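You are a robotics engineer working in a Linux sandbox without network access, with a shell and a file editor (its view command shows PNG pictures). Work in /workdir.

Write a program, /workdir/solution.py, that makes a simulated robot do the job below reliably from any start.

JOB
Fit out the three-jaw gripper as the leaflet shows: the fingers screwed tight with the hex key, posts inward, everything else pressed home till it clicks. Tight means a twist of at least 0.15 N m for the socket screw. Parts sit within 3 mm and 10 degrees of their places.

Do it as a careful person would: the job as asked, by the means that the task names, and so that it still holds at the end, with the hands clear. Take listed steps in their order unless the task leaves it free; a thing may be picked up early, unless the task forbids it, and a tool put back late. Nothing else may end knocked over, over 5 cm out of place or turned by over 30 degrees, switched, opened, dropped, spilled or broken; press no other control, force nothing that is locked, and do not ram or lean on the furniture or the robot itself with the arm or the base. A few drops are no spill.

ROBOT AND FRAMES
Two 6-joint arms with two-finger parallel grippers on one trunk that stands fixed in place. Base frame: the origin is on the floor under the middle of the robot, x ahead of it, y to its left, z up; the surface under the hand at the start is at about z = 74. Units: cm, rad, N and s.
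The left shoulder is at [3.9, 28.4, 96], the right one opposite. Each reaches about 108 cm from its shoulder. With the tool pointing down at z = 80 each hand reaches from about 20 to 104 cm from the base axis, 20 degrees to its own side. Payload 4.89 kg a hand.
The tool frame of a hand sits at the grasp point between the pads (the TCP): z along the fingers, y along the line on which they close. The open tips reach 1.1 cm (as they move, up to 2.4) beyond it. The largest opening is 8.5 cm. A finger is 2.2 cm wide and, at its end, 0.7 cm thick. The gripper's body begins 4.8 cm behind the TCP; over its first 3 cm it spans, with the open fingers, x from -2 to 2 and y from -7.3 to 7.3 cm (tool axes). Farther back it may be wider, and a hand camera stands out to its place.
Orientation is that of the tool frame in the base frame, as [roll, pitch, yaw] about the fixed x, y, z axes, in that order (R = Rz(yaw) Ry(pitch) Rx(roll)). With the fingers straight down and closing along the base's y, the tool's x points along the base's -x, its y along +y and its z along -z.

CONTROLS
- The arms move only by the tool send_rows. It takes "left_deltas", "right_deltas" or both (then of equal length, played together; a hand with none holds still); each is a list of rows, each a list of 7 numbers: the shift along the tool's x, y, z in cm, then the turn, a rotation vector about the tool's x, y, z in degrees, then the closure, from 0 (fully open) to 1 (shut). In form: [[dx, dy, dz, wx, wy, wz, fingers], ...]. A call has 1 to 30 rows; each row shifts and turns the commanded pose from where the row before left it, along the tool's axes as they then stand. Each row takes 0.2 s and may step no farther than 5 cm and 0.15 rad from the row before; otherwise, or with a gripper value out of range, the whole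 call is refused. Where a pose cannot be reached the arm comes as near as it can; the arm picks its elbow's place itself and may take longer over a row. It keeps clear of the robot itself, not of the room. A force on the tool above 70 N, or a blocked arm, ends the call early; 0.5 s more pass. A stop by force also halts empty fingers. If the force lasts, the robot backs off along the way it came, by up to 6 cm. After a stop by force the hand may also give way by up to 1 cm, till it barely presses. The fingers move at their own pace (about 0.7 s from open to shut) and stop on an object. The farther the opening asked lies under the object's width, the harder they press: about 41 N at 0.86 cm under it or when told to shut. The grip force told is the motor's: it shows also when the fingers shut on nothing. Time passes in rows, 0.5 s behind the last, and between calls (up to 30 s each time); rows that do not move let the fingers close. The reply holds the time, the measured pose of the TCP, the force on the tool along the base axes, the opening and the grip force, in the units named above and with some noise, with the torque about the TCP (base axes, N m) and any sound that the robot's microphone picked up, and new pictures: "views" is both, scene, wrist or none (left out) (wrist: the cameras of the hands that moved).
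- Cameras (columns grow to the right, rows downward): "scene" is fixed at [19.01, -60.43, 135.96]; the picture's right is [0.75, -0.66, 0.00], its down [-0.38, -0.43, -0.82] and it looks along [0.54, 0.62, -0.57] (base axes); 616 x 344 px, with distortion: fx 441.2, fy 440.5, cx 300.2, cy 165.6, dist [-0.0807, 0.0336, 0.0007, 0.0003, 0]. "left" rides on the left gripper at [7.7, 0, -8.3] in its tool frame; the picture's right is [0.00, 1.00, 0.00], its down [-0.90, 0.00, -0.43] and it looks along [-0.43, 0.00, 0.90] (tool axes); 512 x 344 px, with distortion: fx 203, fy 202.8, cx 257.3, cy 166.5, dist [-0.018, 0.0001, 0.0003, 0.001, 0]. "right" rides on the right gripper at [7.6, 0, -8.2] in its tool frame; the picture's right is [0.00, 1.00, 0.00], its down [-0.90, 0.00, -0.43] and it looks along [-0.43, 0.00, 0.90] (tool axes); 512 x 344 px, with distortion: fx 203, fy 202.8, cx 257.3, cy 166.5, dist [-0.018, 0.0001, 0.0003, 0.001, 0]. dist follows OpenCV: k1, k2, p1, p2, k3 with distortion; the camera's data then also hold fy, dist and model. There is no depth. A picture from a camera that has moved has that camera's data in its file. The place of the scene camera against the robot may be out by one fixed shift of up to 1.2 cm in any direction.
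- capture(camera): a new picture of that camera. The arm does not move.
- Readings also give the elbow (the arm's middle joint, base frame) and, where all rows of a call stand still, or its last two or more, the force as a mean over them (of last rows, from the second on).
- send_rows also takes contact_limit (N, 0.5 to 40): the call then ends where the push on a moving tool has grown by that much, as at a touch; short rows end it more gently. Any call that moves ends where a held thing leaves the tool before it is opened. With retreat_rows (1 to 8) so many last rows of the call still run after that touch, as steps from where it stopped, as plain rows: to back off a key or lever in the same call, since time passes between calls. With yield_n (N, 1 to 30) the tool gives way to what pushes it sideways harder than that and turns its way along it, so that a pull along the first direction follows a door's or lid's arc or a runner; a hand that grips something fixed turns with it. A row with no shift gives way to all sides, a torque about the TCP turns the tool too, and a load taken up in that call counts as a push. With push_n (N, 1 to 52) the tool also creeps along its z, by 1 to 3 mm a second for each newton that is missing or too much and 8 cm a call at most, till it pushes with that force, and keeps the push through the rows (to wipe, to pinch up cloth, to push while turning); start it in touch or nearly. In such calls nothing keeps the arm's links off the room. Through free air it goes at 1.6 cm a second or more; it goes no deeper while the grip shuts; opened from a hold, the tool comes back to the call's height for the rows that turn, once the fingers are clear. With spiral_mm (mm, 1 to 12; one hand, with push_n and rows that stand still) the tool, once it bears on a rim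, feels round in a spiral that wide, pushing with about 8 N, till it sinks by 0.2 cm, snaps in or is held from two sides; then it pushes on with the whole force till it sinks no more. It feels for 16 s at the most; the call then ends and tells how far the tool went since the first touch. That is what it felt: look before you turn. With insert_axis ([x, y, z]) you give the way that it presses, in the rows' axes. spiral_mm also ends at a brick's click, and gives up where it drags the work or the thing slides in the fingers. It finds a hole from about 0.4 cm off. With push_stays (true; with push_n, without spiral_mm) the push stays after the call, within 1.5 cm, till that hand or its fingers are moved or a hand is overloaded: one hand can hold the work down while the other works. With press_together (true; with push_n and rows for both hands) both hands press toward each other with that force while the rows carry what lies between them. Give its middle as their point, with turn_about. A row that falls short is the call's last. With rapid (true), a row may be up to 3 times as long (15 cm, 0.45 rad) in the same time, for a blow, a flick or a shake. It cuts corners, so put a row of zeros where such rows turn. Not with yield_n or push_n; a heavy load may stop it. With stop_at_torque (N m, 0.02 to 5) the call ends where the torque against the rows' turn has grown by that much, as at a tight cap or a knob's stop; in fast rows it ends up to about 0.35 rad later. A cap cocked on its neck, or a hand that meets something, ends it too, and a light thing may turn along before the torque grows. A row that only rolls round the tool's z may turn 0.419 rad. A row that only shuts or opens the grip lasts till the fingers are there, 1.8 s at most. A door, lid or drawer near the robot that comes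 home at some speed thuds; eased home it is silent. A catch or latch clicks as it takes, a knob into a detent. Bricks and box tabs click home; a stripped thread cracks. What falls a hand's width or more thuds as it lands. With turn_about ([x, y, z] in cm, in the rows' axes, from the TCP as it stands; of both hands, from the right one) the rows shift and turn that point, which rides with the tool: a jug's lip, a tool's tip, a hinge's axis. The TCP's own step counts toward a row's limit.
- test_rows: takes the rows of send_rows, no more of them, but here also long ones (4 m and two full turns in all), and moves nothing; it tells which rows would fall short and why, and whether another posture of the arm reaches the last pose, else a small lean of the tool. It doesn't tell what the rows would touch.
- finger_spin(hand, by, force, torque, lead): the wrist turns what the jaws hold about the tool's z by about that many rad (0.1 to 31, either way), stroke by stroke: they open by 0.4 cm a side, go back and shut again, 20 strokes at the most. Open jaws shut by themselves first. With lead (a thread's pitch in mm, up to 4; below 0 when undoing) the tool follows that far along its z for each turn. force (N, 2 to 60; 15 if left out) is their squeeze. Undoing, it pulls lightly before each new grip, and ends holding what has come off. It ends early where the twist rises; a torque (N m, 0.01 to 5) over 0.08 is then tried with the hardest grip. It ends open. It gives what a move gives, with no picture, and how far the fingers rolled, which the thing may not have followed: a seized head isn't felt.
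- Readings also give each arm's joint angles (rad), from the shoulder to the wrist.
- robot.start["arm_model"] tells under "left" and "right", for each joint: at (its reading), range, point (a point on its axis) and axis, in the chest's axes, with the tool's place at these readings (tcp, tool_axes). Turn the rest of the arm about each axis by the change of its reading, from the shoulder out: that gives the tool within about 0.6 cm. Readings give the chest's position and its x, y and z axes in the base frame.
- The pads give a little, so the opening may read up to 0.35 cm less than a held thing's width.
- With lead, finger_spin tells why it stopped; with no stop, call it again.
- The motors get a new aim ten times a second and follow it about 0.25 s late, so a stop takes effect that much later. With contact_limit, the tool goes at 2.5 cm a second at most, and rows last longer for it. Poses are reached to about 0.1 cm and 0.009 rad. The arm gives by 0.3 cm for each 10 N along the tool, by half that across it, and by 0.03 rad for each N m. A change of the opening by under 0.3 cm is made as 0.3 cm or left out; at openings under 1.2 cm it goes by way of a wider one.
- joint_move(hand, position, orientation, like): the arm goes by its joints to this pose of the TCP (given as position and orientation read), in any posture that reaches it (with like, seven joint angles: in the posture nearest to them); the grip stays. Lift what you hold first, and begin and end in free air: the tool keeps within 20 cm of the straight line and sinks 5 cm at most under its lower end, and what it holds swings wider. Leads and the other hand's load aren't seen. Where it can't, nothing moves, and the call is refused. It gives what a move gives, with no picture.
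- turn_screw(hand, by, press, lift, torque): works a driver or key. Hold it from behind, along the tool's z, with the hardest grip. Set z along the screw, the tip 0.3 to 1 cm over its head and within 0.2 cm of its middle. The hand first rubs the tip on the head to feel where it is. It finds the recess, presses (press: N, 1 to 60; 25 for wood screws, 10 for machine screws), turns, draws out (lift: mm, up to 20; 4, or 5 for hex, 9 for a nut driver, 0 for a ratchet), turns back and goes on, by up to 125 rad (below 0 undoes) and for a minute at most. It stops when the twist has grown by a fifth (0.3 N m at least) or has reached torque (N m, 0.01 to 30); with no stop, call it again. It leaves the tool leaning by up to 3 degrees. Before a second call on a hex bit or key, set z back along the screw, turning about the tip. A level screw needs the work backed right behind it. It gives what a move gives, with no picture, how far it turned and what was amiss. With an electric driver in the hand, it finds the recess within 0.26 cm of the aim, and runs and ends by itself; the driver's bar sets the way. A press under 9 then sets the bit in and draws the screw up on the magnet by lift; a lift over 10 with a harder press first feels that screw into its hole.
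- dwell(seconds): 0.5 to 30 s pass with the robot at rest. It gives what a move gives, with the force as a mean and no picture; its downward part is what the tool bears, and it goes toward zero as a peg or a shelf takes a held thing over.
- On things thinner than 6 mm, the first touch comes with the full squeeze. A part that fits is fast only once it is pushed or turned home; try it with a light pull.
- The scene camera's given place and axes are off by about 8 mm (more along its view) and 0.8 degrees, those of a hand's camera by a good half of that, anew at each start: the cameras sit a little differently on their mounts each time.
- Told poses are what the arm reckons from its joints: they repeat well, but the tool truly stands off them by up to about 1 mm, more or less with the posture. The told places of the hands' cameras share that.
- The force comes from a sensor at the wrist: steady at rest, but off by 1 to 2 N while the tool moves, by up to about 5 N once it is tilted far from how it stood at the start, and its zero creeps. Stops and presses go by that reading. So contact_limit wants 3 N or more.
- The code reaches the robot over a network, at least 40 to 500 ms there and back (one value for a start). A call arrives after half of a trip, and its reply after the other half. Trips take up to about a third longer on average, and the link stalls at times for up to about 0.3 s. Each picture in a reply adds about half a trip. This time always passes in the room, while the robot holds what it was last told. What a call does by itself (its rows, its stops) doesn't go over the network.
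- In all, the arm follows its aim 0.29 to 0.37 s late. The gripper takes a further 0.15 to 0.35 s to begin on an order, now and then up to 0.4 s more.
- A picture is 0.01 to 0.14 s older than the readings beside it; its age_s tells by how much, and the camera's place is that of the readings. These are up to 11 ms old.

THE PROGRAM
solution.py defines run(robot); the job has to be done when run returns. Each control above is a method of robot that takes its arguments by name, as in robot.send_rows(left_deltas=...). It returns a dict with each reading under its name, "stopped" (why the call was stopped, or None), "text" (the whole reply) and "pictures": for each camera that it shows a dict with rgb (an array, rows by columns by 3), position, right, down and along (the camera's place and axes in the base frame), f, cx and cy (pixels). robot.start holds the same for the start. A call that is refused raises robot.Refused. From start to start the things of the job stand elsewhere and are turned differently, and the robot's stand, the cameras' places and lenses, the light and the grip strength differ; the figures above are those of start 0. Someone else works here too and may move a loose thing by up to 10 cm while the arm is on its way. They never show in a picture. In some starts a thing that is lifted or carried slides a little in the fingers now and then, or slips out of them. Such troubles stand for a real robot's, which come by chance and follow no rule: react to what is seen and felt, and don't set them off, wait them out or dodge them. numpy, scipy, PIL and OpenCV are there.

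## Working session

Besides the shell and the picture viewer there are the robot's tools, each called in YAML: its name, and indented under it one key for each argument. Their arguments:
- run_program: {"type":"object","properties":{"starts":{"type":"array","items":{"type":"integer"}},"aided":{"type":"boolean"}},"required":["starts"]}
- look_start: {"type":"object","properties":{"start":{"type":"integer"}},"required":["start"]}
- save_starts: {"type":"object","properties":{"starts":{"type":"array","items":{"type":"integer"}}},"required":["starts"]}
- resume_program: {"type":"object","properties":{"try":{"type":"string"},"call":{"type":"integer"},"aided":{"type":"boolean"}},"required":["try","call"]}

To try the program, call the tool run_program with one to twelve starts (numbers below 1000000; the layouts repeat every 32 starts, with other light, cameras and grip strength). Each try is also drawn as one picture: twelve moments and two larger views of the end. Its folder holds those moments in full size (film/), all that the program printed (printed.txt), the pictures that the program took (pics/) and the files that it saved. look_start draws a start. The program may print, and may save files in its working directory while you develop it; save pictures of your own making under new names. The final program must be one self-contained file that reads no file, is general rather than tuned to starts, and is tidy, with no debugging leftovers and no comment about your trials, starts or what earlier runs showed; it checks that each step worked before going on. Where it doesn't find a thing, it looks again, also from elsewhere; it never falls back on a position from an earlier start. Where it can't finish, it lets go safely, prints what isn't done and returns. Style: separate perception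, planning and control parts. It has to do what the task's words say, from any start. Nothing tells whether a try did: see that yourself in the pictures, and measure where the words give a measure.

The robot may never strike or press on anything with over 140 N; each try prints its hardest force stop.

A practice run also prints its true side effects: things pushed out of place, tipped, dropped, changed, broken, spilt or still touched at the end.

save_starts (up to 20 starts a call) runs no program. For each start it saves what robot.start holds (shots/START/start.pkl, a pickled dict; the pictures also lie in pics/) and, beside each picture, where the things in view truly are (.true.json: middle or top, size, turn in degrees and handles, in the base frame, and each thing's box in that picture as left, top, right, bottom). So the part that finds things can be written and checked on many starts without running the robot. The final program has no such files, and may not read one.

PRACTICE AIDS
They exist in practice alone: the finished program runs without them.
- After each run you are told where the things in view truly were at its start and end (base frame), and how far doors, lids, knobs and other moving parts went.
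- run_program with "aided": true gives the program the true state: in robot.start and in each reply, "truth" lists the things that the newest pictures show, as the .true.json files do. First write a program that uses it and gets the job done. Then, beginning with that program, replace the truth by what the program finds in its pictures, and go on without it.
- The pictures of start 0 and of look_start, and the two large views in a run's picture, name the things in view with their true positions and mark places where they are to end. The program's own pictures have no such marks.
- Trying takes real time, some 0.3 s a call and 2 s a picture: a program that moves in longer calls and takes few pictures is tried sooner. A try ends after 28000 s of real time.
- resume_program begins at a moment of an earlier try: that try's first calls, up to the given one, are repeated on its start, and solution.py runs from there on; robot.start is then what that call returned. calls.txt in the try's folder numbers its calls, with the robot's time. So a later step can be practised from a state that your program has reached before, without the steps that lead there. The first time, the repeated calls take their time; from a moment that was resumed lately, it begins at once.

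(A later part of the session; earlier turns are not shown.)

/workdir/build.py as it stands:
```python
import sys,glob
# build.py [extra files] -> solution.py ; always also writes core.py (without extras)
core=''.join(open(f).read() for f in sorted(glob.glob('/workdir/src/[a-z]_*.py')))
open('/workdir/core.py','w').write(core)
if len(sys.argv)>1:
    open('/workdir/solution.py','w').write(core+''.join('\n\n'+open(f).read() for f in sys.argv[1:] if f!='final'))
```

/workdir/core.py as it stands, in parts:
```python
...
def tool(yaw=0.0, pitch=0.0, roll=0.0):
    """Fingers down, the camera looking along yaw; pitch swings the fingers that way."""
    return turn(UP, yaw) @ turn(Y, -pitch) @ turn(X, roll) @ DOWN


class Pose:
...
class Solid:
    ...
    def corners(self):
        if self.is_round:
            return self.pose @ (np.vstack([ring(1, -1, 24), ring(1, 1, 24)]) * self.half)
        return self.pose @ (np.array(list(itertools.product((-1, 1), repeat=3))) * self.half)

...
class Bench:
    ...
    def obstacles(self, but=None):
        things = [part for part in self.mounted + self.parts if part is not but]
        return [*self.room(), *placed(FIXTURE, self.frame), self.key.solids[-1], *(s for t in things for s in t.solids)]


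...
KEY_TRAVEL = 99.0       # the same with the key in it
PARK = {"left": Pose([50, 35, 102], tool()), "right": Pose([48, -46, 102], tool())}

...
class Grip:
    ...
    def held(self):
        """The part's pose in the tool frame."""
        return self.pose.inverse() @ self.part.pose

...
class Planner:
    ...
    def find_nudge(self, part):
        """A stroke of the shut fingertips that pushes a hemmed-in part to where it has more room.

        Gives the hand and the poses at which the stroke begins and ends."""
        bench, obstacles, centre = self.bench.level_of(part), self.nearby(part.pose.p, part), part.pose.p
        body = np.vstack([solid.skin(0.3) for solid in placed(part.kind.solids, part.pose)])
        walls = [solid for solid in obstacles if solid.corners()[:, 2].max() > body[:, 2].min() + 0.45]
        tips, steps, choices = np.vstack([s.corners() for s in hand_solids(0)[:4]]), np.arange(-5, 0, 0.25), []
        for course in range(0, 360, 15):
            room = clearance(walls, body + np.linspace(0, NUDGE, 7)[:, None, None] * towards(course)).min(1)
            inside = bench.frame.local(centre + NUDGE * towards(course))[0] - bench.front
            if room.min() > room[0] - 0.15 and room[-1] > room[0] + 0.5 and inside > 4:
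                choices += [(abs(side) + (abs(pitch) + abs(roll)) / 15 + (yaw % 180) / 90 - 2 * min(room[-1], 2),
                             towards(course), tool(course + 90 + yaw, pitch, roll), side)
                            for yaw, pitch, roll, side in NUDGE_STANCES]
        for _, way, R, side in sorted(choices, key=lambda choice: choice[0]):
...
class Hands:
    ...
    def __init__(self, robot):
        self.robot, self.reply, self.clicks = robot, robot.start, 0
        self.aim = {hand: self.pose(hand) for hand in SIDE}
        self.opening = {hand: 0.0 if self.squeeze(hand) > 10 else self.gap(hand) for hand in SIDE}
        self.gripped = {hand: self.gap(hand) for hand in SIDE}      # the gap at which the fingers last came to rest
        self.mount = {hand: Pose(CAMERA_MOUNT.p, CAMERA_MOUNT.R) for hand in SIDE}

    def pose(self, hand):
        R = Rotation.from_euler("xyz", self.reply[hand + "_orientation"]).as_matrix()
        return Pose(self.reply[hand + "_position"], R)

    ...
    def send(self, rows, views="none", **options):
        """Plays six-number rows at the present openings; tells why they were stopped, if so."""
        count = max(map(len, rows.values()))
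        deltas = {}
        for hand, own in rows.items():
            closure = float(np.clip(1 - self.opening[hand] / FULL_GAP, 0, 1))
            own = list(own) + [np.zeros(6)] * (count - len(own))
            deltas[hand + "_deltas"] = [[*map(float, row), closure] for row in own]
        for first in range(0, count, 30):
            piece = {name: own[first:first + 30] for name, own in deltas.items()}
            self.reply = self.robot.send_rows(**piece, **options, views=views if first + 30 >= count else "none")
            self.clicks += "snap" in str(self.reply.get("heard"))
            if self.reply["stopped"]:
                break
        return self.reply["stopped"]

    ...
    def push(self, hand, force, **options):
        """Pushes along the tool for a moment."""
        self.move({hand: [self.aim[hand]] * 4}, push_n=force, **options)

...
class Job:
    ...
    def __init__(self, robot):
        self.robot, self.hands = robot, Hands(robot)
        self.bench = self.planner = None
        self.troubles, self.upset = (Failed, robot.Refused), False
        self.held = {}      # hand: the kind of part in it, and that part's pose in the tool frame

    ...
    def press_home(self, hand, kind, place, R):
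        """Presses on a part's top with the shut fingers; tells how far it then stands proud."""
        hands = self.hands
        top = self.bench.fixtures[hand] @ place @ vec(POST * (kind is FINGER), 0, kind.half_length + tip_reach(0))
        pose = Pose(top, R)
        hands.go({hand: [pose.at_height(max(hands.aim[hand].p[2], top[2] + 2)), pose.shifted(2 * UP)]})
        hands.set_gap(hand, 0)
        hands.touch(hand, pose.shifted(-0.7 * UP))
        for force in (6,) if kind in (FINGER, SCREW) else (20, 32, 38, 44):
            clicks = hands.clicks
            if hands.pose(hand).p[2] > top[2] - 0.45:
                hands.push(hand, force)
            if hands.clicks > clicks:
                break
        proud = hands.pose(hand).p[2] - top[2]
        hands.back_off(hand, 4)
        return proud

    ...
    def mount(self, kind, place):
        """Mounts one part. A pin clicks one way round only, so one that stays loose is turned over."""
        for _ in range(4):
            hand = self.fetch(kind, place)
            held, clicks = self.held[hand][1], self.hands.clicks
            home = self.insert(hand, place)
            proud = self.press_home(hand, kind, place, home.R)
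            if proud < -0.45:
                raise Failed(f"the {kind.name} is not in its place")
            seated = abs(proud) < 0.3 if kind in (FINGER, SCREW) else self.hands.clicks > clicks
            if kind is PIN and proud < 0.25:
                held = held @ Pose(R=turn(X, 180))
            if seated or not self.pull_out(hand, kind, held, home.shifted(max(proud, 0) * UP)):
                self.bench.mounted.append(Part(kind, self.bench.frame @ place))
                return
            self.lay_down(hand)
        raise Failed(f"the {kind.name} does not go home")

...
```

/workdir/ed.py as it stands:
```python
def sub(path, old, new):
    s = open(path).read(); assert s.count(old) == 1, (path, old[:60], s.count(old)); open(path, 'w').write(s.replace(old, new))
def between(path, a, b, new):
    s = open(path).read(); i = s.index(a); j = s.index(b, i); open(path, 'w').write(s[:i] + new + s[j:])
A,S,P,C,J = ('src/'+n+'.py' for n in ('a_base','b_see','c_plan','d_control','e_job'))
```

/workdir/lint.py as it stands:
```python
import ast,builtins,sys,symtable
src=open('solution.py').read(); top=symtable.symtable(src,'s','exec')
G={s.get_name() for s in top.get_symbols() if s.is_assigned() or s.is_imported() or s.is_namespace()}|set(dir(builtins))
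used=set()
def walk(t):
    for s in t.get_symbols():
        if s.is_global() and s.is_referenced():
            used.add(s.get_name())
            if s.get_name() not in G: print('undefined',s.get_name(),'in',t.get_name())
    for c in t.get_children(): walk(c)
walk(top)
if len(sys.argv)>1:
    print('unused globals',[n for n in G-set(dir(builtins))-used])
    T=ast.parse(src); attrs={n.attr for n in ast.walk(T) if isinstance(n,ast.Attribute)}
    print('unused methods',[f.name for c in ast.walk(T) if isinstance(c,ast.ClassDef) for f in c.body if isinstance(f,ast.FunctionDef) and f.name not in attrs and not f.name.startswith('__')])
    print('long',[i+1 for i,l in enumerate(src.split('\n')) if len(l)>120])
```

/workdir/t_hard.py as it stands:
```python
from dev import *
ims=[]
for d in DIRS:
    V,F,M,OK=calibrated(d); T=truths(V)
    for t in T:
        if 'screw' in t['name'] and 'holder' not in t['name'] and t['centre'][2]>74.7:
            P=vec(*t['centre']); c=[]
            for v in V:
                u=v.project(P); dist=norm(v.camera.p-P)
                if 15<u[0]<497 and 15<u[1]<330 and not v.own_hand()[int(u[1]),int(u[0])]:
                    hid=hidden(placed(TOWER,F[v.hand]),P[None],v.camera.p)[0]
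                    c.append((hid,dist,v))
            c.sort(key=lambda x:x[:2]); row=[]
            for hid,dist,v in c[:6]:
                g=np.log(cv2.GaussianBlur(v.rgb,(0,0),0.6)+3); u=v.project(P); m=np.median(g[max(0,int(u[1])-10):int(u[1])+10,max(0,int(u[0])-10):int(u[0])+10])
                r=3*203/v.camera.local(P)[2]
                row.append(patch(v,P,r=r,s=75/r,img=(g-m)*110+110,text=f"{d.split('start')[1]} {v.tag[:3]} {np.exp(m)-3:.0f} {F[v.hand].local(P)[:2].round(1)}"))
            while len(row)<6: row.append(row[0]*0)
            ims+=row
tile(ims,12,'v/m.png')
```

```bash
cd /workdir; export OMP_NUM_THREADS=1 OPENBLAS_NUM_THREADS=1
python3 - <<'EOF'
from ed import *
sub(C,'self.robot, self.reply, self.clicks = robot, robot.start, 0','self.robot, self.reply, self.clicked = robot, robot.start, False')
sub(C,'self.clicks += "snap" in','self.clicked |= "snap" in')
sub(J,'''            clicks = hands.clicks
            if hands.pose(hand).p[2] > top[2] - 0.45:
                hands.push(hand, force)
            if hands.clicks > clicks:
                break
''','''            if hands.pose(hand).p[2] > top[2] - 0.45:
                hands.push(hand, force)
            if hands.clicked:
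                break
''')
sub(J,'''"""Presses on a part's top with the shut fingers; tells how far it then stands proud."""''','''"""Presses on a part's top with the shut fingers, harder until it has clicked; tells how far it stands proud."""''')
sub(J,'held, clicks = self.held[hand][1], self.hands.clicks','held, self.hands.clicked = self.held[hand][1], False')
sub(J,'else self.hands.clicks > clicks','else self.hands.clicked')
sub(J,'(Failed, robot.Refused), False','(Failed, robot.Refused, ValueError), False')
sub(P,'PARK = {"left": Pose([50, 35, 102], tool()),','PARK = {"left": Pose([50, 35, 102], tool(-30)),')
sub(P,'''        walls = [solid for solid in obstacles if solid.corners()[:, 2].max() > body[:, 2].min() + 0.45]
''','''        walls = [s for s in self.bench.obstacles(part) if s.corners()[:, 2].max() > body[:, 2].min() + 0.45]
''')
EOF
grep -n "clicks" src/*.py dev_src/x_dev.py; python3 build.py final; python3 lint.py x; python3 t_plan.py $(seq 0 31) 2>&1 | cut -c1-200; grep -n "def \|^class " t_hard.py | head
```

```text
src/e_job.py:352:        """Mounts one part. A pin clicks one way round only, so one that stays loose is turned over."""
unused globals ['run']
unused methods []
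long []
0 [72. -3.] 4s h[ 4.  5. 11. 15.] meet [-11, 14, 5] [-15, -8, 4] early pin@[-7.8  7.4] lean0 w2.7+1.6 | early pin@[-14.4   0.3] lean0 w1.0+3.1
1 [62. -3.] 3s h[ 4.  7. 11. 15.] meet [-15, 8, 5] [-15, 8, 4] blu@[-4 11] reloc l lean0 w1.6+2.2 | scr@[ 9 25] reloc l lean0 w1.3+1.5
2 [48.  2.] 4s h[ 5.  7. 11. 15.] meet [-11, 11, 6] [-12, 5, 7] early pus@[-12.2   5.7] lean0 w3.4+1.6 | early pin@[ 9.4 -4.3] lean0 w1.0+3.1 | early scr@[4.2 9. ] lean0 w1.3+0.5
3 [58.  2.] 3s h[ 4.  6. 10. 14.] meet [-10, 11, 6] [-16, -1, 5] fin@[ -6 -12] reloc r lean36 w2.0+1.6
4 [52. -3.] 4s h[ 4.  6. 10. 14.] meet [-11, 14, 5] [-15, 8, 4] early pin@[7.1 6.4] lean0 w1.0+2.2 | pin@[-21  32] reloc l lean12 w1.0+1.6
5 [62.  7.] 3s h[ 4.  7. 10. 14.] meet [-14, -10, 5] [-10, -16, 5] scr@[15 24] reloc l lean1 w2.9+1.7
6 [52.  2.] 6s h[ 4.  7. 10. 15.] meet [-10, -7, 7] [-15, -7, 4] early scr@[-0.1  7.9] lean12 w2.9+1.7 | early scr@[-8.4 -6.5] lean1 w2.9+1.2
7 [48.  2.] 3s h[ 4.  8. 10. 14.] meet [-10, 11, 6] [-10, -15, 7] early pin@[-2.3  8.5] lean14 w1.0+1.7
8 [58. -3.] 3s h[ 4.  6. 10. 15.] meet [-10, 14, 5] [-15, 8, 4] early pin@[ 4.2 -9. ] lean8 w1.0+1.7 | pin@[15 29] reloc l lean0 w2.7+1.6 | pad@[-10 -22] reloc r lean0 w1.8+1.6
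9 [48. -3.] 3s h[ 5.  8. 12. 15.] meet [-11, -10, 6] [-12, 14, 6] early scr@[-8.9 -6.8] lean0 w1.3+1.5 | red@[ 8 19] reloc l lean0 w3.6+1.6
10 [52.  2.] 4s h[ 4.  5. 10. 15.] meet [-10, 11, 6] [-15, 7, 4] early scr@[3.5 8.7] lean16 w1.3+1.4
11 [48. -3.] 3s h[ 4.  7. 10. 14.] meet [-13, 10, 6] [-12, 8, 8] scr@[13 -2] reloc r lean0 w1.3+2.0
12 [62. -3.] 7s h[ 4.  6. 11. 14.] meet [-11, 14, 5] [-15, -8, 4] early red@[-1.5 10.2] lean0 w3.6+1.6 | early scr@[ 6.7 -3.1] lean14 w1.3+1.9 | scr@[10 -5] reloc r lean0 w1.3+1.5
13 [48. -3.] 4s h[ 4.  7. 11. 15.] meet [-11, 14, 5] [-10, 16, 6] early red@[-1.6 10.5] lean0 w3.6+1.6 | early scr@[-13.7   6.7] lean0 w1.3+2.0 | pin@[ 9 25] reloc l lean0 w1.0+1.6
14 [58. -3.] 6s h[ 4.  7. 10. 15.] meet [-11, 14, 5] [-15, -8, 4] scr@[11  2] reloc r lean12 w1.3+2.1 | pad@[ 19 -25] reloc r lean24 w1.8+1.6
15 [52.  2.] 6s h[ 4.  6. 11. 14.] meet [-15, 7, 5] [-14, -13, 4] early scr@[2.4 7.4] lean15 w2.9+1.8 | pin@[-21  30] reloc l lean12 w1.0+2.2
16 [52.  2.] 6s h[ 4.  5. 10. 15.] meet [-15, 7, 5] [-15, -9, 5] early scr@[ 7.7 -2.5] lean14 w1.3+1.2 | red@[-6 26] reloc l lean0 w1.6+2.2 | fin@[-20 -29] reloc r lean12 w2.0+1.6 | fin@[ -5 -17] relo
17 [68.  2.] 5s h[ 5.  8. 11. 14.] meet [-14, -13, 5] [-15, -7, 4] early pus@[9.  2.5] lean0 w2.4+1.0 | early red@[-3.9 10.3] lean0 w3.6+1.6 | scr@[ -6 -13] reloc r lean1 w2.9+1.7
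18 [78. 12.] 4s h[ 4.  7. 10. 14.] meet [-15, -11, 5] [-15, -13, 4] pus@[ 9 -1] reloc l lean0 w2.4+1.6 | pin@[ 8 12] reloc l lean0 w1.0+1.6 | fin@[  7 -30] reloc r lean0 w2.0+1.6 | scr@[7 6] reloc l l
19 [52. -3.] 5s h[ 4.  6. 10. 15.] meet [-11, 14, 5] [-15, 8, 4] early red@[2.  8.8] lean12 w1.6+2.7 | pin@[-4 20] reloc l lean0 w1.0+2.8 | scr@[-6 12] reloc l lean1 w2.9+1.7
20 [52.  2.] 4s h[ 4.  6. 10. 15.] meet [-10, 11, 6] [-15, -7, 4] early pin@[ 1.3 -8.6] lean24 w1.0+2.9 | early scr@[ 9.4 -2.4] lean0 w1.3+1.1 | fin@[-15  -3] reloc r lean8 w2.0+1.7
21 [52.  2.] 5s h[ 4.  6. 11. 15.] meet [-15, 9, 5] [-15, -7, 4] early scr@[ 1.3 -8.2] lean24 w0.8+1.0 | blu@[-21  -3] reloc r lean0 w1.6+2.2
22 [48.  2.] 3s h[ 5.  8. 11. 15.] meet [-10, 11, 6] [-12, -9, 7] early pin@[ 9.6 -1.3] lean0 w1.0+1.6 | pin@[-16  27] reloc l lean12 w1.0+1.6
23 [58.  2.] 2s h[ 5.  7. 10. 15.] meet [-14, -13, 5] [-15, 7, 4] early pin@[-14.7   2.6] lean0 w2.7+1.6
24 [72. -3.] 3s h[ 4.  6. 10. 14.] meet [-14, 12, 5] [-15, 8, 5] pin@[-6 12] reloc l lean0 w1.0+2.5
25 [52. -3.] 3s h[ 5.  8. 11. 16.] meet [-11, 10, 6] [-14, 12, 4] early scr@[-0.7 10.4] lean0 w1.3+1.5 | scr@[17 26] reloc l lean1 w2.9+1.7 | pad@[-21 -26] reloc r lean12 w1.8+1.6
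26 [62. -3.] 4s h[ 4.  5. 10. 15.] meet [-10, 14, 5] [-15, 8, 4] early pin@[ 0.4 11. ] lean0 w2.7+1.6 | fin@[10  5] reloc l lean0 w5.2+1.6 | scr@[19 31] reloc l lean0 w1.3+2.1
27 [52. -3.] 4s h[ 4.  5. 10. 16.] meet [-11, 14, 5] [-15, 8, 4] early pin@[ 4.8 -8.6] lean8 w1.0+1.7 | early pin@[-14.7   6.1] lean0 w2.7+1.6 | early pad@[10.3  0.6] lean0 w1.8+1.6 | scr@[ 8 29] relo
28 [48. -3.] 4s h[ 4.  6. 10. 15.] meet [-11, 14, 5] [-10, 16, 6] early pus@[ 1.8 10.1] lean0 w2.4+2.9 | fin@[ -2 -14] reloc r lean8 w2.0+1.7 | scr@[10 -5] reloc r lean0 w1.3+1.5 | scr@[-23  19] BADWA
29 [48.  2.] 4s h[ 5.  9. 11. 15.] meet [-11, 11, 6] [-12, 9, 7] early scr@[2.3 7.5] lean14 w2.9+1.6 | red@[-6 28] reloc l lean0 w3.6+1.6 | fin@[-13 -32] reloc r lean0 w2.0+1.6
30 [52. -3.] 4s h[ 4.  8. 11. 15.] meet [-10, 14, 5] [-15, 8, 4] early pin@[8.7 0.1] lean24 w1.0+1.0 | pin@[11  8] reloc l lean0 w1.0+1.6 | fin@[-20 -32] reloc r lean12 w2.0+1.6
31 [52. -3.] 2s h[ 4.  6. 10. 15.] meet [-10, -10, 6] [-15, 8, 4] scr@[ 5 11] reloc l lean0 w1.3+1.5
```

```bash
cd /workdir; rm -rf src_v7; cp -r src src_v7; python3 build.py final; md5sum solution.py; tail -4 solution.py
```

```text
f404d73cf0a21da67e1e6713102a5d98  solution.py

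def run(robot):
    left = Job(robot).work()
    print("Not done: " + ", ".join(left) if left else "The gripper is fitted out.")
```

run_program:
  starts: [154,155,156,157,158,159,162,164,166,167,172,173]
  aided: false

```text
start 154: the program ran to its end; ended at 2518 s after 781 calls; force stops 0; side effects: gr key on the floor; picture: runs/039_start154/film.png
truly, at the start (base frame, cm): gripper finger middle [52.7, -27.7, 76.3], turned 176.0 degrees; gripper finger middle [72.8, 1.7, 76.3], turned -95.0 degrees; gripper finger middle [42.3, -1.4, 76.3], turned -137.0 degrees; brass pusher middle [72.6, 24.4, 75.2], turned 44.0 degrees; blue air coupling middle [56.3, 9.0, 74.8], turned 153.0 degrees; red air coupling middle [59.8, 35.0, 74.8], turned -161.0 degrees; dowel pin middle [49.5, 9.3, 74.5], turned -100.0 degrees; dowel pin middle [71.7, 16.9, 74.5], turned 133.0 degrees; dowel pin middle [62.9, 8.0, 74.5], turned -21.0 degrees; socket screw middle [42.4, 12.1, 74.5], turned 151.0 degrees; socket screw middle [81.7, 27.6, 74.5], turned 134.0 degrees; socket screw middle [46.7, 32.2, 74.5], turned 133.0 degrees; orange finger pad middle [65.6, -21.5, 74.9], turned -104.0 degrees; orange finger pad middle [62.5, -17.3, 74.9], turned 149.0 degrees; orange finger pad middle [79.5, -31.6, 74.9], turned -2.0 degrees; tee-handle hex key middle [67.5, -41.9, 79.5], turned 5.0 degrees
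truly, at the end (base frame, cm): gripper finger middle [60.2, 0.9, 83.7], turned 39.0 degrees; gripper finger middle [60.2, -6.9, 83.7], turned -120.0 degrees; gripper finger middle [67.0, -3.0, 83.7], turned 4.0 degrees; brass pusher middle [62.5, -3.0, 81.9], turned -74.0 degrees; blue air coupling middle [54.6, -0.6, 78.6], turned 74.0 degrees; red air coupling middle [54.6, -5.4, 78.6], turned 134.0 degrees; dowel pin middle [60.2, 0.9, 81.4], turned 28.0 degrees; dowel pin middle [67.0, -3.0, 81.4], turned 103.0 degrees; socket screw middle [68.6, -3.0, 81.9], turned 152.0 degrees; socket screw middle [59.5, -8.3, 82.7], turned 120.0 degrees; socket screw middle [59.4, 2.3, 81.9], turned 40.0 degrees; orange finger pad middle [65.6, -21.5, 74.9], turned -104.0 degrees; orange finger pad middle [62.5, -17.3, 74.9], turned 149.0 degrees; orange finger pad middle [79.5, -31.6, 74.9], turned -2.0 degrees; coupling holder middle [53.0, 20.8, 74.6], turned -90.0 degrees; key holder middle [67.5, -41.9, 76.2], turned -85.0 degrees
Trouble: the fingers did not close on the pusher
Trouble: a move was stopped (stopped in row 7 (right hand): the held thing left the tool; the commanded pose is now the measured one)
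Trouble: a move was stopped (stopped in row 3 (left hand): the held thing left the tool; the commanded pose is now the measured one)
Trouble: the finger slid down in the fingers
Trouble: the loose key slipped from the fingers
Trouble: the key is not to be seen
Trouble: the key is not to be seen
Trouble: the key is not to be seen
Trouble: the key is not to be seen
Trouble: the key is not to be seen
Trouble: the key is not to be seen
Trouble: the key is not to be seen
Trouble: the key is not to be seen
Trouble: the key is not to be seen
Trouble: the key is not to be seen
Trouble: the key is not to be seen
Not done: tighten screw 3, put the key back, check screw 1, check screw 2, check screw 3, mount pad 1, mount pad 2, mount pad 3, draw the hands back

start 155: the program ran to its end; ended at 1765 s after 688 calls; force stops 0; side effects: none; picture: runs/039_start155/film.png
truly, at the start (base frame, cm): gripper finger middle [52.9, -21.1, 76.3], turned 13.0 degrees; gripper finger middle [62.2, -13.8, 76.3], turned -107.0 degrees; gripper finger middle [42.5, -18.5, 76.3], turned 80.0 degrees; brass pusher middle [31.7, -0.9, 75.2], turned 178.0 degrees; blue air coupling middle [30.7, 5.6, 74.8], turned -108.0 degrees; red air coupling middle [48.0, 31.2, 74.8], turned -58.0 degrees; dowel pin middle [57.3, 9.1, 74.5], turned 3.0 degrees; dowel pin middle [57.3, -11.6, 75.0], turned -66.0 degrees; dowel pin middle [37.8, 3.1, 74.5], turned -94.0 degrees; socket screw middle [64.0, 30.5, 74.5], turned 178.0 degrees; socket screw middle [32.1, 22.0, 74.5], turned 157.0 degrees; socket screw middle [60.0, 26.1, 74.5], turned 128.0 degrees; orange finger pad middle [44.8, 8.6, 74.9], turned 117.0 degrees; orange finger pad middle [62.8, -2.4, 74.9],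 turned 166.0 degrees; orange finger pad middle [61.6, 3.0, 74.9], turned -6.0 degrees; tee-handle hex key middle [56.4, -39.8, 79.5], turned -35.0 degrees
truly, at the end (base frame, cm): gripper finger middle [50.3, 0.9, 83.7], turned 120.0 degrees; gripper finger middle [57.0, -3.0, 83.7], turned -1.0 degrees; gripper finger middle [50.3, -6.9, 83.7], turned -120.0 degrees; blue air coupling middle [44.6, -0.6, 78.6], turned 76.0 degrees; red air coupling middle [44.6, -5.4, 78.7], turned 121.0 degrees; dowel pin middle [57.0, -3.0, 81.4], turned 124.0 degrees; socket screw middle [49.5, -8.3, 81.9], turned 139.0 degrees; socket screw middle [49.5, 2.3, 81.9], turned -178.0 degrees; socket screw middle [58.6, -3.0, 81.9], turned 105.0 degrees; orange finger pad middle [51.1, -5.5, 85.6], turned 66.0 degrees; tee-handle hex key middle [56.3, -39.7, 79.5], turned -34.0 degrees; key holder middle [56.4, -39.8, 76.2], turned -125.0 degrees; coupling holder middle [43.0, 20.8, 74.6], turned -90.0 degrees; screw holder middle [54.0, 18.5, 74.8], turned -90.0 degrees; stores carton middle [84.2, 44.0, 78.9], turned -88.0 degrees; stores carton middle [83.9, 27.8, 77.9], turned -87.0 degrees
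Trouble: the fingers did not close on the pin
The gripper is fitted out.

start 156: the program ran to its end; ended at 1837 s after 656 calls; force stops 1, the hardest at 70 N; side effects: none; picture: runs/039_start156/film.png
truly, at the start (base frame, cm): gripper finger middle [56.8, 8.4, 76.3], turned 179.0 degrees; gripper finger middle [45.2, -16.5, 76.3], turned -1.0 degrees; gripper finger middle [35.3, -15.3, 76.3], turned -48.0 degrees; brass pusher middle [49.3, 7.1, 75.2], turned -47.0 degrees; blue air coupling middle [32.0, 8.5, 74.8], turned -92.0 degrees; red air coupling middle [53.5, 28.7, 74.8], turned -165.0 degrees; dowel pin middle [40.1, 10.5, 74.5], turned 123.0 degrees; dowel pin middle [60.1, 31.2, 74.5], turned -52.0 degrees; dowel pin middle [44.7, 36.0, 74.5], turned 23.0 degrees; socket screw middle [36.8, 30.2, 74.5], turned -134.0 degrees; socket screw middle [57.8, -7.8, 74.5], turned 138.0 degrees; socket screw middle [24.6, 16.0, 74.5], turned 172.0 degrees; orange finger pad middle [33.7, -1.2, 74.9], turned 164.0 degrees; orange finger pad middle [31.3, -7.6, 74.9], turned 169.0 degrees; orange finger pad middle [49.6, -21.4, 74.9], turned -144.0 degrees; gripper leaflet middle [72.0, -1.7, 87.3], turned -88.0 degrees
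truly, at the end (base frame, cm): gripper finger middle [52.0, -3.0, 83.7], turned 0.0 degrees; gripper finger middle [45.3, -6.9, 83.7], turned -119.0 degrees; gripper finger middle [45.2, 0.9, 83.7], turned 118.0 degrees; brass pusher middle [47.5, -3.0, 81.9], turned -106.0 degrees; blue air coupling middle [39.6, -0.6, 78.6], turned 86.0 degrees; red air coupling middle [39.6, -5.4, 78.6], turned 122.0 degrees; dowel pin middle [45.2, 0.9, 81.4], turned 122.0 degrees; socket screw middle [44.5, 2.3, 81.9], turned 169.0 degrees; socket screw middle [44.5, -8.3, 81.9], turned 154.0 degrees; socket screw middle [53.6, -3.0, 81.9], turned 75.0 degrees; orange finger pad middle [46.0, -5.5, 85.6], turned -174.0 degrees; orange finger pad middle [46.0, -0.5, 85.6], turned 171.0 degrees; orange finger pad middle [50.4, -3.0, 85.6], turned -133.0 degrees; tee-handle hex key middle [53.9, -33.5, 79.5], turned -169.0 degrees; key holder middle [53.8, -33.6, 76.2], turned -79.0 degrees; screw holder middle [49.0, 18.5, 74.8], turned -90.0 degrees
Trouble: the fingers did not close on the blue coupling
Trouble: a move was stopped (stopped in row 2 (right hand): the held thing left the tool; the commanded pose is now the measured one)
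Trouble: a move was stopped (stopped in row 12 (right hand): the held thing left the tool; the commanded pose is now the measured one)
The gripper is fitted out.

start 157: the program ran to its end; ended at 1837 s after 704 calls; force stops 1, the hardest at 70 N; side effects: none; picture: runs/039_start157/film.png
truly, at the start (base frame, cm): gripper finger middle [48.8, -32.4, 76.3], turned 50.0 degrees; gripper finger middle [34.4, -30.2, 76.3], turned -166.0 degrees; gripper finger middle [50.5, -9.4, 76.3], turned -11.0 degrees; brass pusher middle [25.7, -5.5, 75.2], turned -138.0 degrees; blue air coupling middle [55.6, 13.6, 74.8], turned -72.0 degrees; red air coupling middle [41.5, 30.3, 74.8], turned -63.0 degrees; dowel pin middle [40.8, 17.4, 74.5], turned -166.0 degrees; dowel pin middle [40.8, -9.9, 74.5], turned -58.0 degrees; dowel pin middle [29.3, 15.0, 74.5], turned 165.0 degrees; socket screw middle [49.8, 9.5, 75.3], turned 159.0 degrees; socket screw middle [26.7, 7.7, 74.5], turned -153.0 degrees; socket screw middle [42.4, 37.4, 74.5], turned 42.0 degrees; orange finger pad middle [34.7, 12.1, 74.9], turned -31.0 degrees; orange finger pad middle [34.5, -10.7, 74.9], turned -28.0 degrees; orange finger pad middle [32.3, -4.7, 74.9], turned 82.0 degrees; tee-handle hex key middle [40.7, -22.1, 79.5], turned -9.0 degrees
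truly, at the end (base frame, cm): gripper finger middle [45.3, 5.9, 83.7], turned 120.0 degrees; dowel pin middle [45.3, 5.9, 81.3], turned 136.0 degrees; socket screw middle [44.4, 7.3, 81.9], turned -164.0 degrees; orange finger pad middle [50.4, 2.0, 85.6], turned -37.0 degrees; orange finger pad middle [46.1, 4.6, 85.6], turned -22.0 degrees; orange finger pad middle [46.1, -0.5, 85.6], turned 83.0 degrees; screw holder middle [49.0, 23.5, 74.8], turned -90.0 degrees; tee-handle hex key middle [40.8, -22.3, 79.5], turned -9.0 degrees; coupling holder middle [38.0, 25.8, 74.6], turned -90.0 degrees; key holder middle [40.7, -22.2, 76.2], turned -99.0 degrees; stores carton middle [78.9, 32.8, 77.9], turned -87.0 degrees; stores carton middle [78.5, -46.3, 77.8], turned -91.0 degrees; stores carton middle [79.2, 49.0, 78.9], turned -88.0 degrees; stores carton middle [79.9, -29.7, 78.4], turned -95.0 degrees; gripper leaflet middle [73.7, 2.0, 87.3], turned -75.0 degrees
Trouble: a move was stopped (stopped in row 9 (left hand): the held thing left the tool; the commanded pose is now the measured one)
Trouble: a move was stopped (stopped in row 9 (left hand): the held thing left the tool; the commanded pose is now the measured one)
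The gripper is fitted out.

start 158: the program ran to its end; ended at 1494 s after 562 calls; force stops 0; side effects: none; picture: runs/039_start158/film.png
truly, at the start (base frame, cm): gripper finger middle [52.6, -17.2, 76.3], turned 137.0 degrees; gripper finger middle [56.5, -28.3, 76.3], turned 29.0 degrees; gripper finger middle [32.5, -35.4, 76.3], turned 7.0 degrees; brass pusher middle [43.3, -20.2, 75.2], turned -101.0 degrees; blue air coupling middle [36.0, 19.2, 74.8], turned -122.0 degrees; red air coupling middle [62.7, 10.6, 74.8], turned 136.0 degrees; dowel pin middle [35.2, 26.1, 74.5], turned 36.0 degrees; dowel pin middle [61.2, -2.9, 74.5], turned 144.0 degrees; dowel pin middle [63.7, 4.6, 74.5], turned 173.0 degrees; socket screw middle [60.8, 29.2, 74.5], turned 66.0 degrees; socket screw middle [43.7, 10.3, 74.5], turned 127.0 degrees; socket screw middle [35.6, 13.4, 74.5], turned -159.0 degrees; orange finger pad middle [29.9, -17.0, 74.9], turned -160.0 degrees; orange finger pad middle [52.4, 8.0, 74.9], turned -51.0 degrees; orange finger pad middle [40.4, -26.6, 74.9], turned -17.0 degrees; tee-handle hex key middle [48.1, -28.3, 79.5], turned -18.0 degrees
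truly, at the end (base frame, cm): gripper finger middle [50.2, 0.9, 83.7], turned 119.0 degrees; gripper finger middle [57.0, -3.0, 83.7], turned 0.0 degrees; gripper finger middle [50.2, -6.9, 83.7], turned -120.0 degrees; brass pusher middle [52.5, -3.0, 81.9], turned -119.0 degrees; blue air coupling middle [44.6, -0.6, 78.6], turned 80.0 degrees; red air coupling middle [44.6, -5.4, 78.6], turned 120.0 degrees; dowel pin middle [57.0, -3.0, 81.3], turned -130.0 degrees; socket screw middle [49.5, -8.3, 81.9], turned 136.0 degrees; socket screw middle [58.6, -3.0, 81.9], turned 88.0 degrees; orange finger pad middle [51.0, -0.5, 85.6], turned -158.0 degrees; orange finger pad middle [55.4, -3.0, 85.6], turned -17.0 degrees; tee-handle hex key middle [48.0, -28.3, 79.5], turned -18.0 degrees; key holder middle [48.1, -28.3, 76.2], turned -108.0 degrees; coupling holder middle [43.0, 20.8, 74.6], turned -90.0 degrees; screw holder middle [54.0, 18.5, 74.8], turned -90.0 degrees; stores carton middle [84.2, 44.0, 78.9], turned -88.0 degrees
The gripper is fitted out.

start 159: the program ran to its end; ended at 1436 s after 499 calls; force stops 0; side effects: none; picture: runs/039_start159/film.png
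truly, at the start (base frame, cm): gripper finger middle [52.0, -18.6, 76.3], turned 143.0 degrees; gripper finger middle [61.7, -30.1, 76.3], turned 125.0 degrees; gripper finger middle [56.1, -40.1, 76.3], turned 133.0 degrees; brass pusher middle [64.6, 31.2, 75.2], turned -170.0 degrees; blue air coupling middle [38.0, -9.5, 74.8], turned -102.0 degrees; red air coupling middle [53.2, 35.1, 74.8], turned -50.0 degrees; dowel pin middle [47.3, 30.2, 74.5], turned 145.0 degrees; dowel pin middle [40.2, 9.9, 74.5], turned 80.0 degrees; dowel pin middle [37.3, 16.6, 74.5], turned 44.0 degrees; socket screw middle [61.7, 23.8, 74.5], turned -170.0 degrees; socket screw middle [57.6, 7.7, 74.5], turned -125.0 degrees; socket screw middle [42.0, 28.1, 74.5], turned -174.0 degrees; orange finger pad middle [57.3, -17.7, 74.9], turned 3.0 degrees; orange finger pad middle [33.7, -0.9, 74.9], turned -66.0 degrees; orange finger pad middle [46.6, -20.1, 74.9], turned -92.0 degrees; screw holder middle [54.0, 18.5, 74.8], turned -90.0 degrees
truly, at the end (base frame, cm): gripper finger middle [57.0, -3.0, 83.7], turned -1.0 degrees; gripper finger middle [50.2, -6.8, 83.7], turned -119.0 degrees; gripper finger middle [50.3, 0.8, 83.7], turned 120.0 degrees; brass pusher middle [52.5, -3.0, 81.9], turned 121.0 degrees; blue air coupling middle [44.6, -0.6, 78.6], turned -120.0 degrees; red air coupling middle [44.6, -5.4, 78.7], turned 120.0 degrees; dowel pin middle [57.0, -3.0, 81.3], turned 124.0 degrees; socket screw middle [58.6, -3.0, 81.9], turned 107.0 degrees; socket screw middle [49.5, 2.3, 81.9], turned 168.0 degrees; socket screw middle [49.5, -8.3, 81.9], turned 108.0 degrees; orange finger pad middle [55.4, -3.0, 85.6], turned 10.0 degrees; orange finger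 pad middle [51.0, -0.5, 85.6], turned -82.0 degrees; orange finger pad middle [51.0, -5.5, 85.6], turned -82.0 degrees; tee-handle hex key middle [44.7, -41.3, 79.5], turned -40.0 degrees; key holder middle [44.7, -41.2, 76.2], turned -130.0 degrees; coupling holder middle [43.0, 20.8, 74.6], turned -90.0 degrees
The gripper is fitted out.

start 162: the program ran to its end; ended at 1693 s after 618 calls; force stops 0; side effects: none; picture: runs/039_start162/film.png
truly, at the start (base frame, cm): gripper finger middle [54.8, -10.6, 76.3], turned 149.0 degrees; gripper finger middle [38.9, -12.5, 76.3], turned 111.0 degrees; gripper finger middle [57.7, -21.4, 76.3], turned 106.0 degrees; brass pusher middle [35.3, 7.7, 75.2], turned 40.0 degrees; blue air coupling middle [49.3, 34.5, 74.8], turned 79.0 degrees; red air coupling middle [25.9, 20.1, 74.8], turned 13.0 degrees; dowel pin middle [29.3, 11.1, 74.5], turned 2.0 degrees; dowel pin middle [57.1, 39.7, 74.5], turned 67.0 degrees; dowel pin middle [56.9, -2.3, 74.5], turned 24.0 degrees; socket screw middle [51.7, 11.0, 74.5], turned 91.0 degrees; socket screw middle [57.9, 21.0, 74.5], turned 37.0 degrees; socket screw middle [25.4, 4.1, 74.5], turned 156.0 degrees; orange finger pad middle [52.7, -24.4, 74.9], turned 167.0 degrees; orange finger pad middle [48.9, -23.7, 74.9], turned 5.0 degrees; orange finger pad middle [46.1, -17.1, 74.9], turned 174.0 degrees; tee-handle hex key middle [41.5, -35.3, 79.5], turned 3.0 degrees
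truly, at the end (base frame, cm): gripper finger middle [45.3, -1.9, 83.7], turned -120.0 degrees; gripper finger middle [52.0, 2.0, 83.7], turned 0.0 degrees; gripper finger middle [45.3, 5.9, 83.7], turned 120.0 degrees; brass pusher middle [47.5, 2.0, 81.9], turned -150.0 degrees; blue air coupling middle [39.6, 4.4, 78.6], turned 75.0 degrees; red air coupling middle [39.6, -0.4, 78.6], turned 139.0 degrees; socket screw middle [53.6, 2.0, 81.9], turned -61.0 degrees; socket screw middle [44.5, -3.3, 81.9], turned 110.0 degrees; socket screw middle [44.5, 7.3, 81.9], turned 180.0 degrees; orange finger pad middle [50.4, 2.0, 85.6], turned -167.0 degrees; orange finger pad middle [46.1, 4.5, 85.6], turned 27.0 degrees; orange finger pad middle [46.1, -0.5, 85.6], turned -163.0 degrees; tee-handle hex key middle [41.6, -35.4, 79.5], turned 4.0 degrees; key holder middle [41.5, -35.3, 76.2], turned -87.0 degrees; screw holder middle [49.0, 23.5, 74.8], turned -90.0 degrees; coupling holder middle [38.0, 25.8, 74.6], turned -90.0 degrees
Trouble: a move was stopped (stopped in row 4 (left hand): the held thing left the tool; the commanded pose is now the measured one)
Trouble: the screw slipped from the fingers
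The gripper is fitted out.

start 164: the program ran to its end; ended at 1479 s after 577 calls; force stops 0; side effects: none; picture: runs/039_start164/film.png
truly, at the start (base frame, cm): gripper finger middle [57.8, -36.9, 76.3], turned -81.0 degrees; gripper finger middle [34.9, -18.4, 76.3], turned 176.0 degrees; gripper finger middle [34.7, -6.3, 76.3], turned -109.0 degrees; brass pusher middle [46.3, -15.3, 75.2], turned 106.0 degrees; blue air coupling middle [45.6, 34.2, 74.8], turned 76.0 degrees; red air coupling middle [38.1, 3.2, 74.8], turned -50.0 degrees; dowel pin middle [31.8, 29.3, 74.5], turned -73.0 degrees; dowel pin middle [46.5, 9.9, 74.5], turned 133.0 degrees; dowel pin middle [59.6, 3.4, 75.3], turned -90.0 degrees; socket screw middle [58.1, 33.1, 74.5], turned 89.0 degrees; socket screw middle [48.2, 28.6, 74.5], turned -9.0 degrees; socket screw middle [64.4, 24.1, 74.5], turned -107.0 degrees; orange finger pad middle [66.4, -31.1, 74.9], turned 175.0 degrees; orange finger pad middle [39.3, -4.0, 74.9], turned -123.0 degrees; orange finger pad middle [48.6, -32.4, 74.9], turned 152.0 degrees; screw holder middle [54.0, 18.5, 74.8], turned -90.0 degrees
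truly, at the end (base frame, cm): gripper finger middle [50.2, 0.9, 83.7], turned 118.0 degrees; gripper finger middle [50.2, -6.9, 83.7], turned -120.0 degrees; gripper finger middle [57.0, -3.0, 83.7], turned 0.0 degrees; brass pusher middle [52.5, -3.0, 81.9], turned -119.0 degrees; blue air coupling middle [44.6, -0.6, 78.6], turned 83.0 degrees; red air coupling middle [44.6, -5.4, 78.6], turned 129.0 degrees; socket screw middle [49.4, 2.3, 81.9], turned -161.0 degrees; socket screw middle [58.6, -3.0, 81.9], turned 90.0 degrees; socket screw middle [49.5, -8.3, 81.9], turned 119.0 degrees; orange finger pad middle [51.0, -5.5, 85.6], turned 173.0 degrees; orange finger pad middle [55.4, -3.0, 85.6], turned -110.0 degrees; orange finger pad middle [51.0, -0.5, 85.6], turned 146.0 degrees; tee-handle hex key middle [38.5, -28.9, 79.5], turned -27.0 degrees; coupling holder middle [43.0, 20.8, 74.6], turned -90.0 degrees; screw holder middle [54.0, 18.5, 74.8], turned -90.0 degrees; key holder middle [38.5, -28.8, 76.2], turned -118.0 degrees
The gripper is fitted out.

start 166: the program ran to its end; ended at 1317 s after 537 calls; force stops 0; side effects: none; picture: runs/039_start166/film.png
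truly, at the start (base frame, cm): gripper finger middle [41.5, -11.4, 76.3], turned -158.0 degrees; gripper finger middle [34.5, -0.5, 76.3], turned 87.0 degrees; gripper finger middle [58.6, -25.0, 76.3], turned 103.0 degrees; brass pusher middle [67.8, 36.0, 75.2], turned 33.0 degrees; blue air coupling middle [48.8, -13.3, 74.8], turned 171.0 degrees; red air coupling middle [64.5, 6.3, 74.8], turned 109.0 degrees; dowel pin middle [49.3, 37.5, 74.5], turned 165.0 degrees; dowel pin middle [38.7, 10.0, 74.5], turned -134.0 degrees; dowel pin middle [56.4, -12.5, 74.5], turned 168.0 degrees; socket screw middle [34.6, 18.1, 74.5], turned -166.0 degrees; socket screw middle [52.4, 9.9, 75.3], turned 177.0 degrees; socket screw middle [44.1, -4.5, 75.3], turned 141.0 degrees; orange finger pad middle [43.0, -25.2, 74.9], turned 179.0 degrees; orange finger pad middle [47.1, -24.7, 74.9], turned 65.0 degrees; orange finger pad middle [62.5, -13.1, 74.9], turned -35.0 degrees; gripper leaflet middle [78.4, 3.0, 87.3], turned -90.0 degrees
truly, at the end (base frame, cm): gripper finger middle [50.3, -1.9, 83.7], turned -120.0 degrees; gripper finger middle [50.3, 5.9, 83.7], turned 120.0 degrees; gripper finger middle [57.0, 2.0, 83.7], turned 0.0 degrees; brass pusher middle [52.5, 2.0, 81.9], turned 120.0 degrees; blue air coupling middle [44.6, 4.4, 78.6], turned -119.0 degrees; red air coupling middle [44.6, -0.4, 78.6], turned 131.0 degrees; dowel pin middle [50.3, -1.9, 81.3], turned 4.0 degrees; socket screw middle [49.5, -3.3, 81.9], turned 101.0 degrees; socket screw middle [49.5, 7.3, 81.9], turned -164.0 degrees; orange finger pad middle [51.1, -0.5, 85.6], turned -38.0 degrees; orange finger pad middle [51.1, 4.5, 85.6], turned 114.0 degrees; orange finger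 pad middle [55.4, 2.0, 85.6], turned -11.0 degrees; tee-handle hex key middle [36.4, -29.2, 79.5], turned 33.0 degrees; coupling holder middle [43.0, 25.8, 74.6], turned -90.0 degrees; screw holder middle [54.0, 23.5, 74.8], turned -90.0 degrees; key holder middle [36.3, -29.1, 76.2], turned -58.0 degrees
The gripper is fitted out.

start 167: the program ran to its end; ended at 1575 s after 584 calls; force stops 0; side effects: none; picture: runs/039_start167/film.png
truly, at the start (base frame, cm): gripper finger middle [27.3, 1.3, 76.3], turned -83.0 degrees; gripper finger middle [45.3, -15.1, 76.3], turned -65.0 degrees; gripper finger middle [50.6, -23.1, 76.3], turned -170.0 degrees; brass pusher middle [28.6, 25.3, 75.2], turned -44.0 degrees; blue air coupling middle [55.5, 35.9, 74.8], turned 146.0 degrees; red air coupling middle [33.1, 32.3, 74.8], turned -66.0 degrees; dowel pin middle [45.2, 10.5, 75.1], turned 109.0 degrees; dowel pin middle [49.2, -10.1, 74.5], turned -7.0 degrees; dowel pin middle [48.3, 34.1, 74.5], turned 45.0 degrees; socket screw middle [30.8, -4.2, 74.5], turned -150.0 degrees; socket screw middle [62.0, 29.1, 74.5], turned -36.0 degrees; socket screw middle [59.7, -14.0, 74.5], turned -14.0 degrees; orange finger pad middle [41.6, -25.5, 74.9], turned -129.0 degrees; orange finger pad middle [33.2, -9.1, 74.9], turned 38.0 degrees; orange finger pad middle [28.3, -12.3, 74.9], turned -132.0 degrees; stores carton middle [78.9, 32.8, 77.9], turned -87.0 degrees
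truly, at the end (base frame, cm): gripper finger middle [45.3, 5.9, 83.7], turned 120.0 degrees; gripper finger middle [45.3, -1.9, 83.7], turned -120.0 degrees; gripper finger middle [52.0, 2.0, 83.7], turned -1.0 degrees; brass pusher middle [47.5, 2.0, 81.9], turned 104.0 degrees; blue air coupling middle [39.6, 4.4, 78.6], turned 76.0 degrees; red air coupling middle [39.6, -0.4, 78.6], turned 110.0 degrees; socket screw middle [44.5, -3.3, 81.9], turned 118.0 degrees; orange finger pad middle [46.1, 4.5, 85.6], turned -144.0 degrees; orange finger pad middle [50.4, 2.0, 85.6], turned 48.0 degrees; orange finger pad middle [46.1, -0.5, 85.6], turned -124.0 degrees; screw holder middle [49.0, 23.5, 74.8], turned -90.0 degrees; coupling holder middle [38.0, 25.8, 74.6], turned -90.0 degrees; tee-handle hex key middle [31.6, -24.6, 79.5], turned -12.0 degrees; key holder middle [31.5, -24.6, 76.2], turned -101.0 degrees; stores carton middle [78.9, 32.8, 77.9], turned -87.0 degrees; stores carton middle [78.5, -46.3, 77.8], turned -91.0 degrees
Trouble: a move was stopped (stopped in row 7 (left hand): the held thing left the tool; the commanded pose is now the measured one)
The gripper is fitted out.

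start 172: the program ran to its end; ended at 1838 s after 712 calls; force stops 0; side effects: none; picture: runs/039_start172/film.png
truly, at the start (base frame, cm): gripper finger middle [49.7, -18.4, 76.3], turned 162.0 degrees; gripper finger middle [43.4, -1.4, 76.3], turned -55.0 degrees; gripper finger middle [45.9, -26.3, 76.3], turned 133.0 degrees; brass pusher middle [47.6, -7.5, 75.2], turned 165.0 degrees; blue air coupling middle [52.0, 9.3, 74.8], turned -14.0 degrees; red air coupling middle [61.0, 7.2, 74.8], turned -157.0 degrees; dowel pin middle [71.6, 20.3, 74.5], turned -177.0 degrees; dowel pin middle [67.4, -16.7, 74.5], turned -170.0 degrees; dowel pin middle [73.0, 3.0, 74.5], turned 80.0 degrees; socket screw middle [60.7, 35.8, 74.5], turned 108.0 degrees; socket screw middle [72.8, -8.2, 74.5], turned 124.0 degrees; socket screw middle [69.2, -6.0, 75.3], turned 100.0 degrees; orange finger pad middle [52.9, -30.0, 74.9], turned 80.0 degrees; orange finger pad middle [67.6, 8.6, 74.9], turned 3.0 degrees; orange finger pad middle [52.7, -36.2, 74.9], turned 0.0 degrees; tee-handle hex key middle [65.2, -38.9, 79.5], turned -32.0 degrees
truly, at the end (base frame, cm): gripper finger middle [60.2, 0.9, 83.7], turned 120.0 degrees; gripper finger middle [67.0, -3.0, 83.7], turned 0.0 degrees; gripper finger middle [60.3, -6.8, 83.7], turned -120.0 degrees; brass pusher middle [62.5, -3.0, 81.9], turned 91.0 degrees; blue air coupling middle [54.6, -0.6, 78.6], turned 72.0 degrees; red air coupling middle [54.6, -5.4, 78.6], turned 73.0 degrees; dowel pin middle [60.2, 0.9, 81.4], turned 123.0 degrees; socket screw middle [59.4, 2.3, 81.9], turned 47.0 degrees; socket screw middle [59.5, -8.3, 81.9], turned 20.0 degrees; socket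 screw middle [68.6, -3.0, 81.9], turned -73.0 degrees; orange finger pad middle [61.0, -0.5, 85.6], turned 116.0 degrees; orange finger pad middle [65.4, -3.0, 85.6], turned 30.0 degrees; orange finger pad middle [61.1, -5.4, 85.6], turned 40.0 degrees; tee-handle hex key middle [65.3, -38.9, 79.5], turned -31.0 degrees; key holder middle [65.2, -38.9, 76.2], turned -122.0 degrees; screw holder middle [64.0, 18.5, 74.8], turned -90.0 degrees
Trouble: a move was stopped (stopped in row 2 (left hand): the held thing left the tool; the commanded pose is now the measured one)
Trouble: a move was stopped (stopped in row 15 (left hand): the held thing left the tool; the commanded pose is now the measured one)
Trouble: a move was stopped (stopped in row 10 (right hand): the held thing left the tool; the commanded pose is now the measured one)
Trouble: a move was stopped (stopped in row 12 (right hand): the held thing left the tool; the commanded pose is now the measured one)
The gripper is fitted out.

start 173: the program ran to its end; ended at 1805 s after 670 calls; force stops 0; side effects: none; picture: runs/039_start173/film.png
truly, at the start (base frame, cm): gripper finger middle [48.4, -19.5, 76.3], turned -69.0 degrees; gripper finger middle [29.5, -20.2, 76.3], turned -180.0 degrees; gripper finger middle [40.8, -16.6, 76.3], turned -121.0 degrees; brass pusher middle [51.2, 32.2, 75.2], turned 54.0 degrees; blue air coupling middle [39.2, 37.5, 74.8], turned 31.0 degrees; red air coupling middle [45.9, 7.5, 74.8], turned 2.0 degrees; dowel pin middle [27.9, -6.7, 74.5], turned 143.0 degrees; dowel pin middle [61.8, 28.7, 74.5], turned -172.0 degrees; dowel pin middle [56.4, 22.4, 74.5], turned -135.0 degrees; socket screw middle [29.1, -1.6, 74.5], turned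 106.0 degrees; socket screw middle [33.8, 3.7, 74.5], turned 81.0 degrees; socket screw middle [54.9, -16.1, 74.5], turned 111.0 degrees; orange finger pad middle [33.7, -2.7, 74.9], turned 173.0 degrees; orange finger pad middle [50.1, -40.5, 74.9], turned -6.0 degrees; orange finger pad middle [31.7, -14.7, 74.9], turned 155.0 degrees; tee-handle hex key middle [37.0, -33.9, 79.5], turned -11.0 degrees
truly, at the end (base frame, cm): gripper finger middle [45.3, -6.9, 83.7], turned -121.0 degrees; gripper finger middle [52.0, -3.0, 83.7], turned -1.0 degrees; gripper finger middle [45.2, 0.9, 83.7], turned 116.0 degrees; brass pusher middle [47.5, -3.0, 81.9], turned 120.0 degrees; blue air coupling middle [39.6, -0.6, 78.6], turned 76.0 degrees; red air coupling middle [39.6, -5.4, 78.6], turned 121.0 degrees; orange finger pad middle [50.4, -3.0, 85.6], turned -171.0 degrees; orange finger pad middle [46.1, -5.6, 85.6], turned 18.0 degrees; orange finger pad middle [45.9, -0.5, 85.6], turned 164.0 degrees; tee-handle hex key middle [37.1, -33.9, 79.5], turned -11.0 degrees; key holder middle [37.0, -33.9, 76.2], turned -101.0 degrees; screw holder middle [49.0, 18.5, 74.8], turned -90.0 degrees; coupling holder middle [38.0, 20.8, 74.6], turned -90.0 degrees; stores carton middle [79.2, 44.0, 78.9], turned -88.0 degrees; stores carton middle [78.9, 27.8, 77.9], turned -87.0 degrees; stores carton middle [78.5, -51.3, 77.8], turned -91.0 degrees
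Trouble: a move was stopped (stopped in row 2 (right hand): the held thing left the tool; the commanded pose is now the measured one)
Trouble: a move was stopped (stopped in row 16 (right hand): the held thing left the tool; the commanded pose is now the measured one)
The gripper is fitted out.
```

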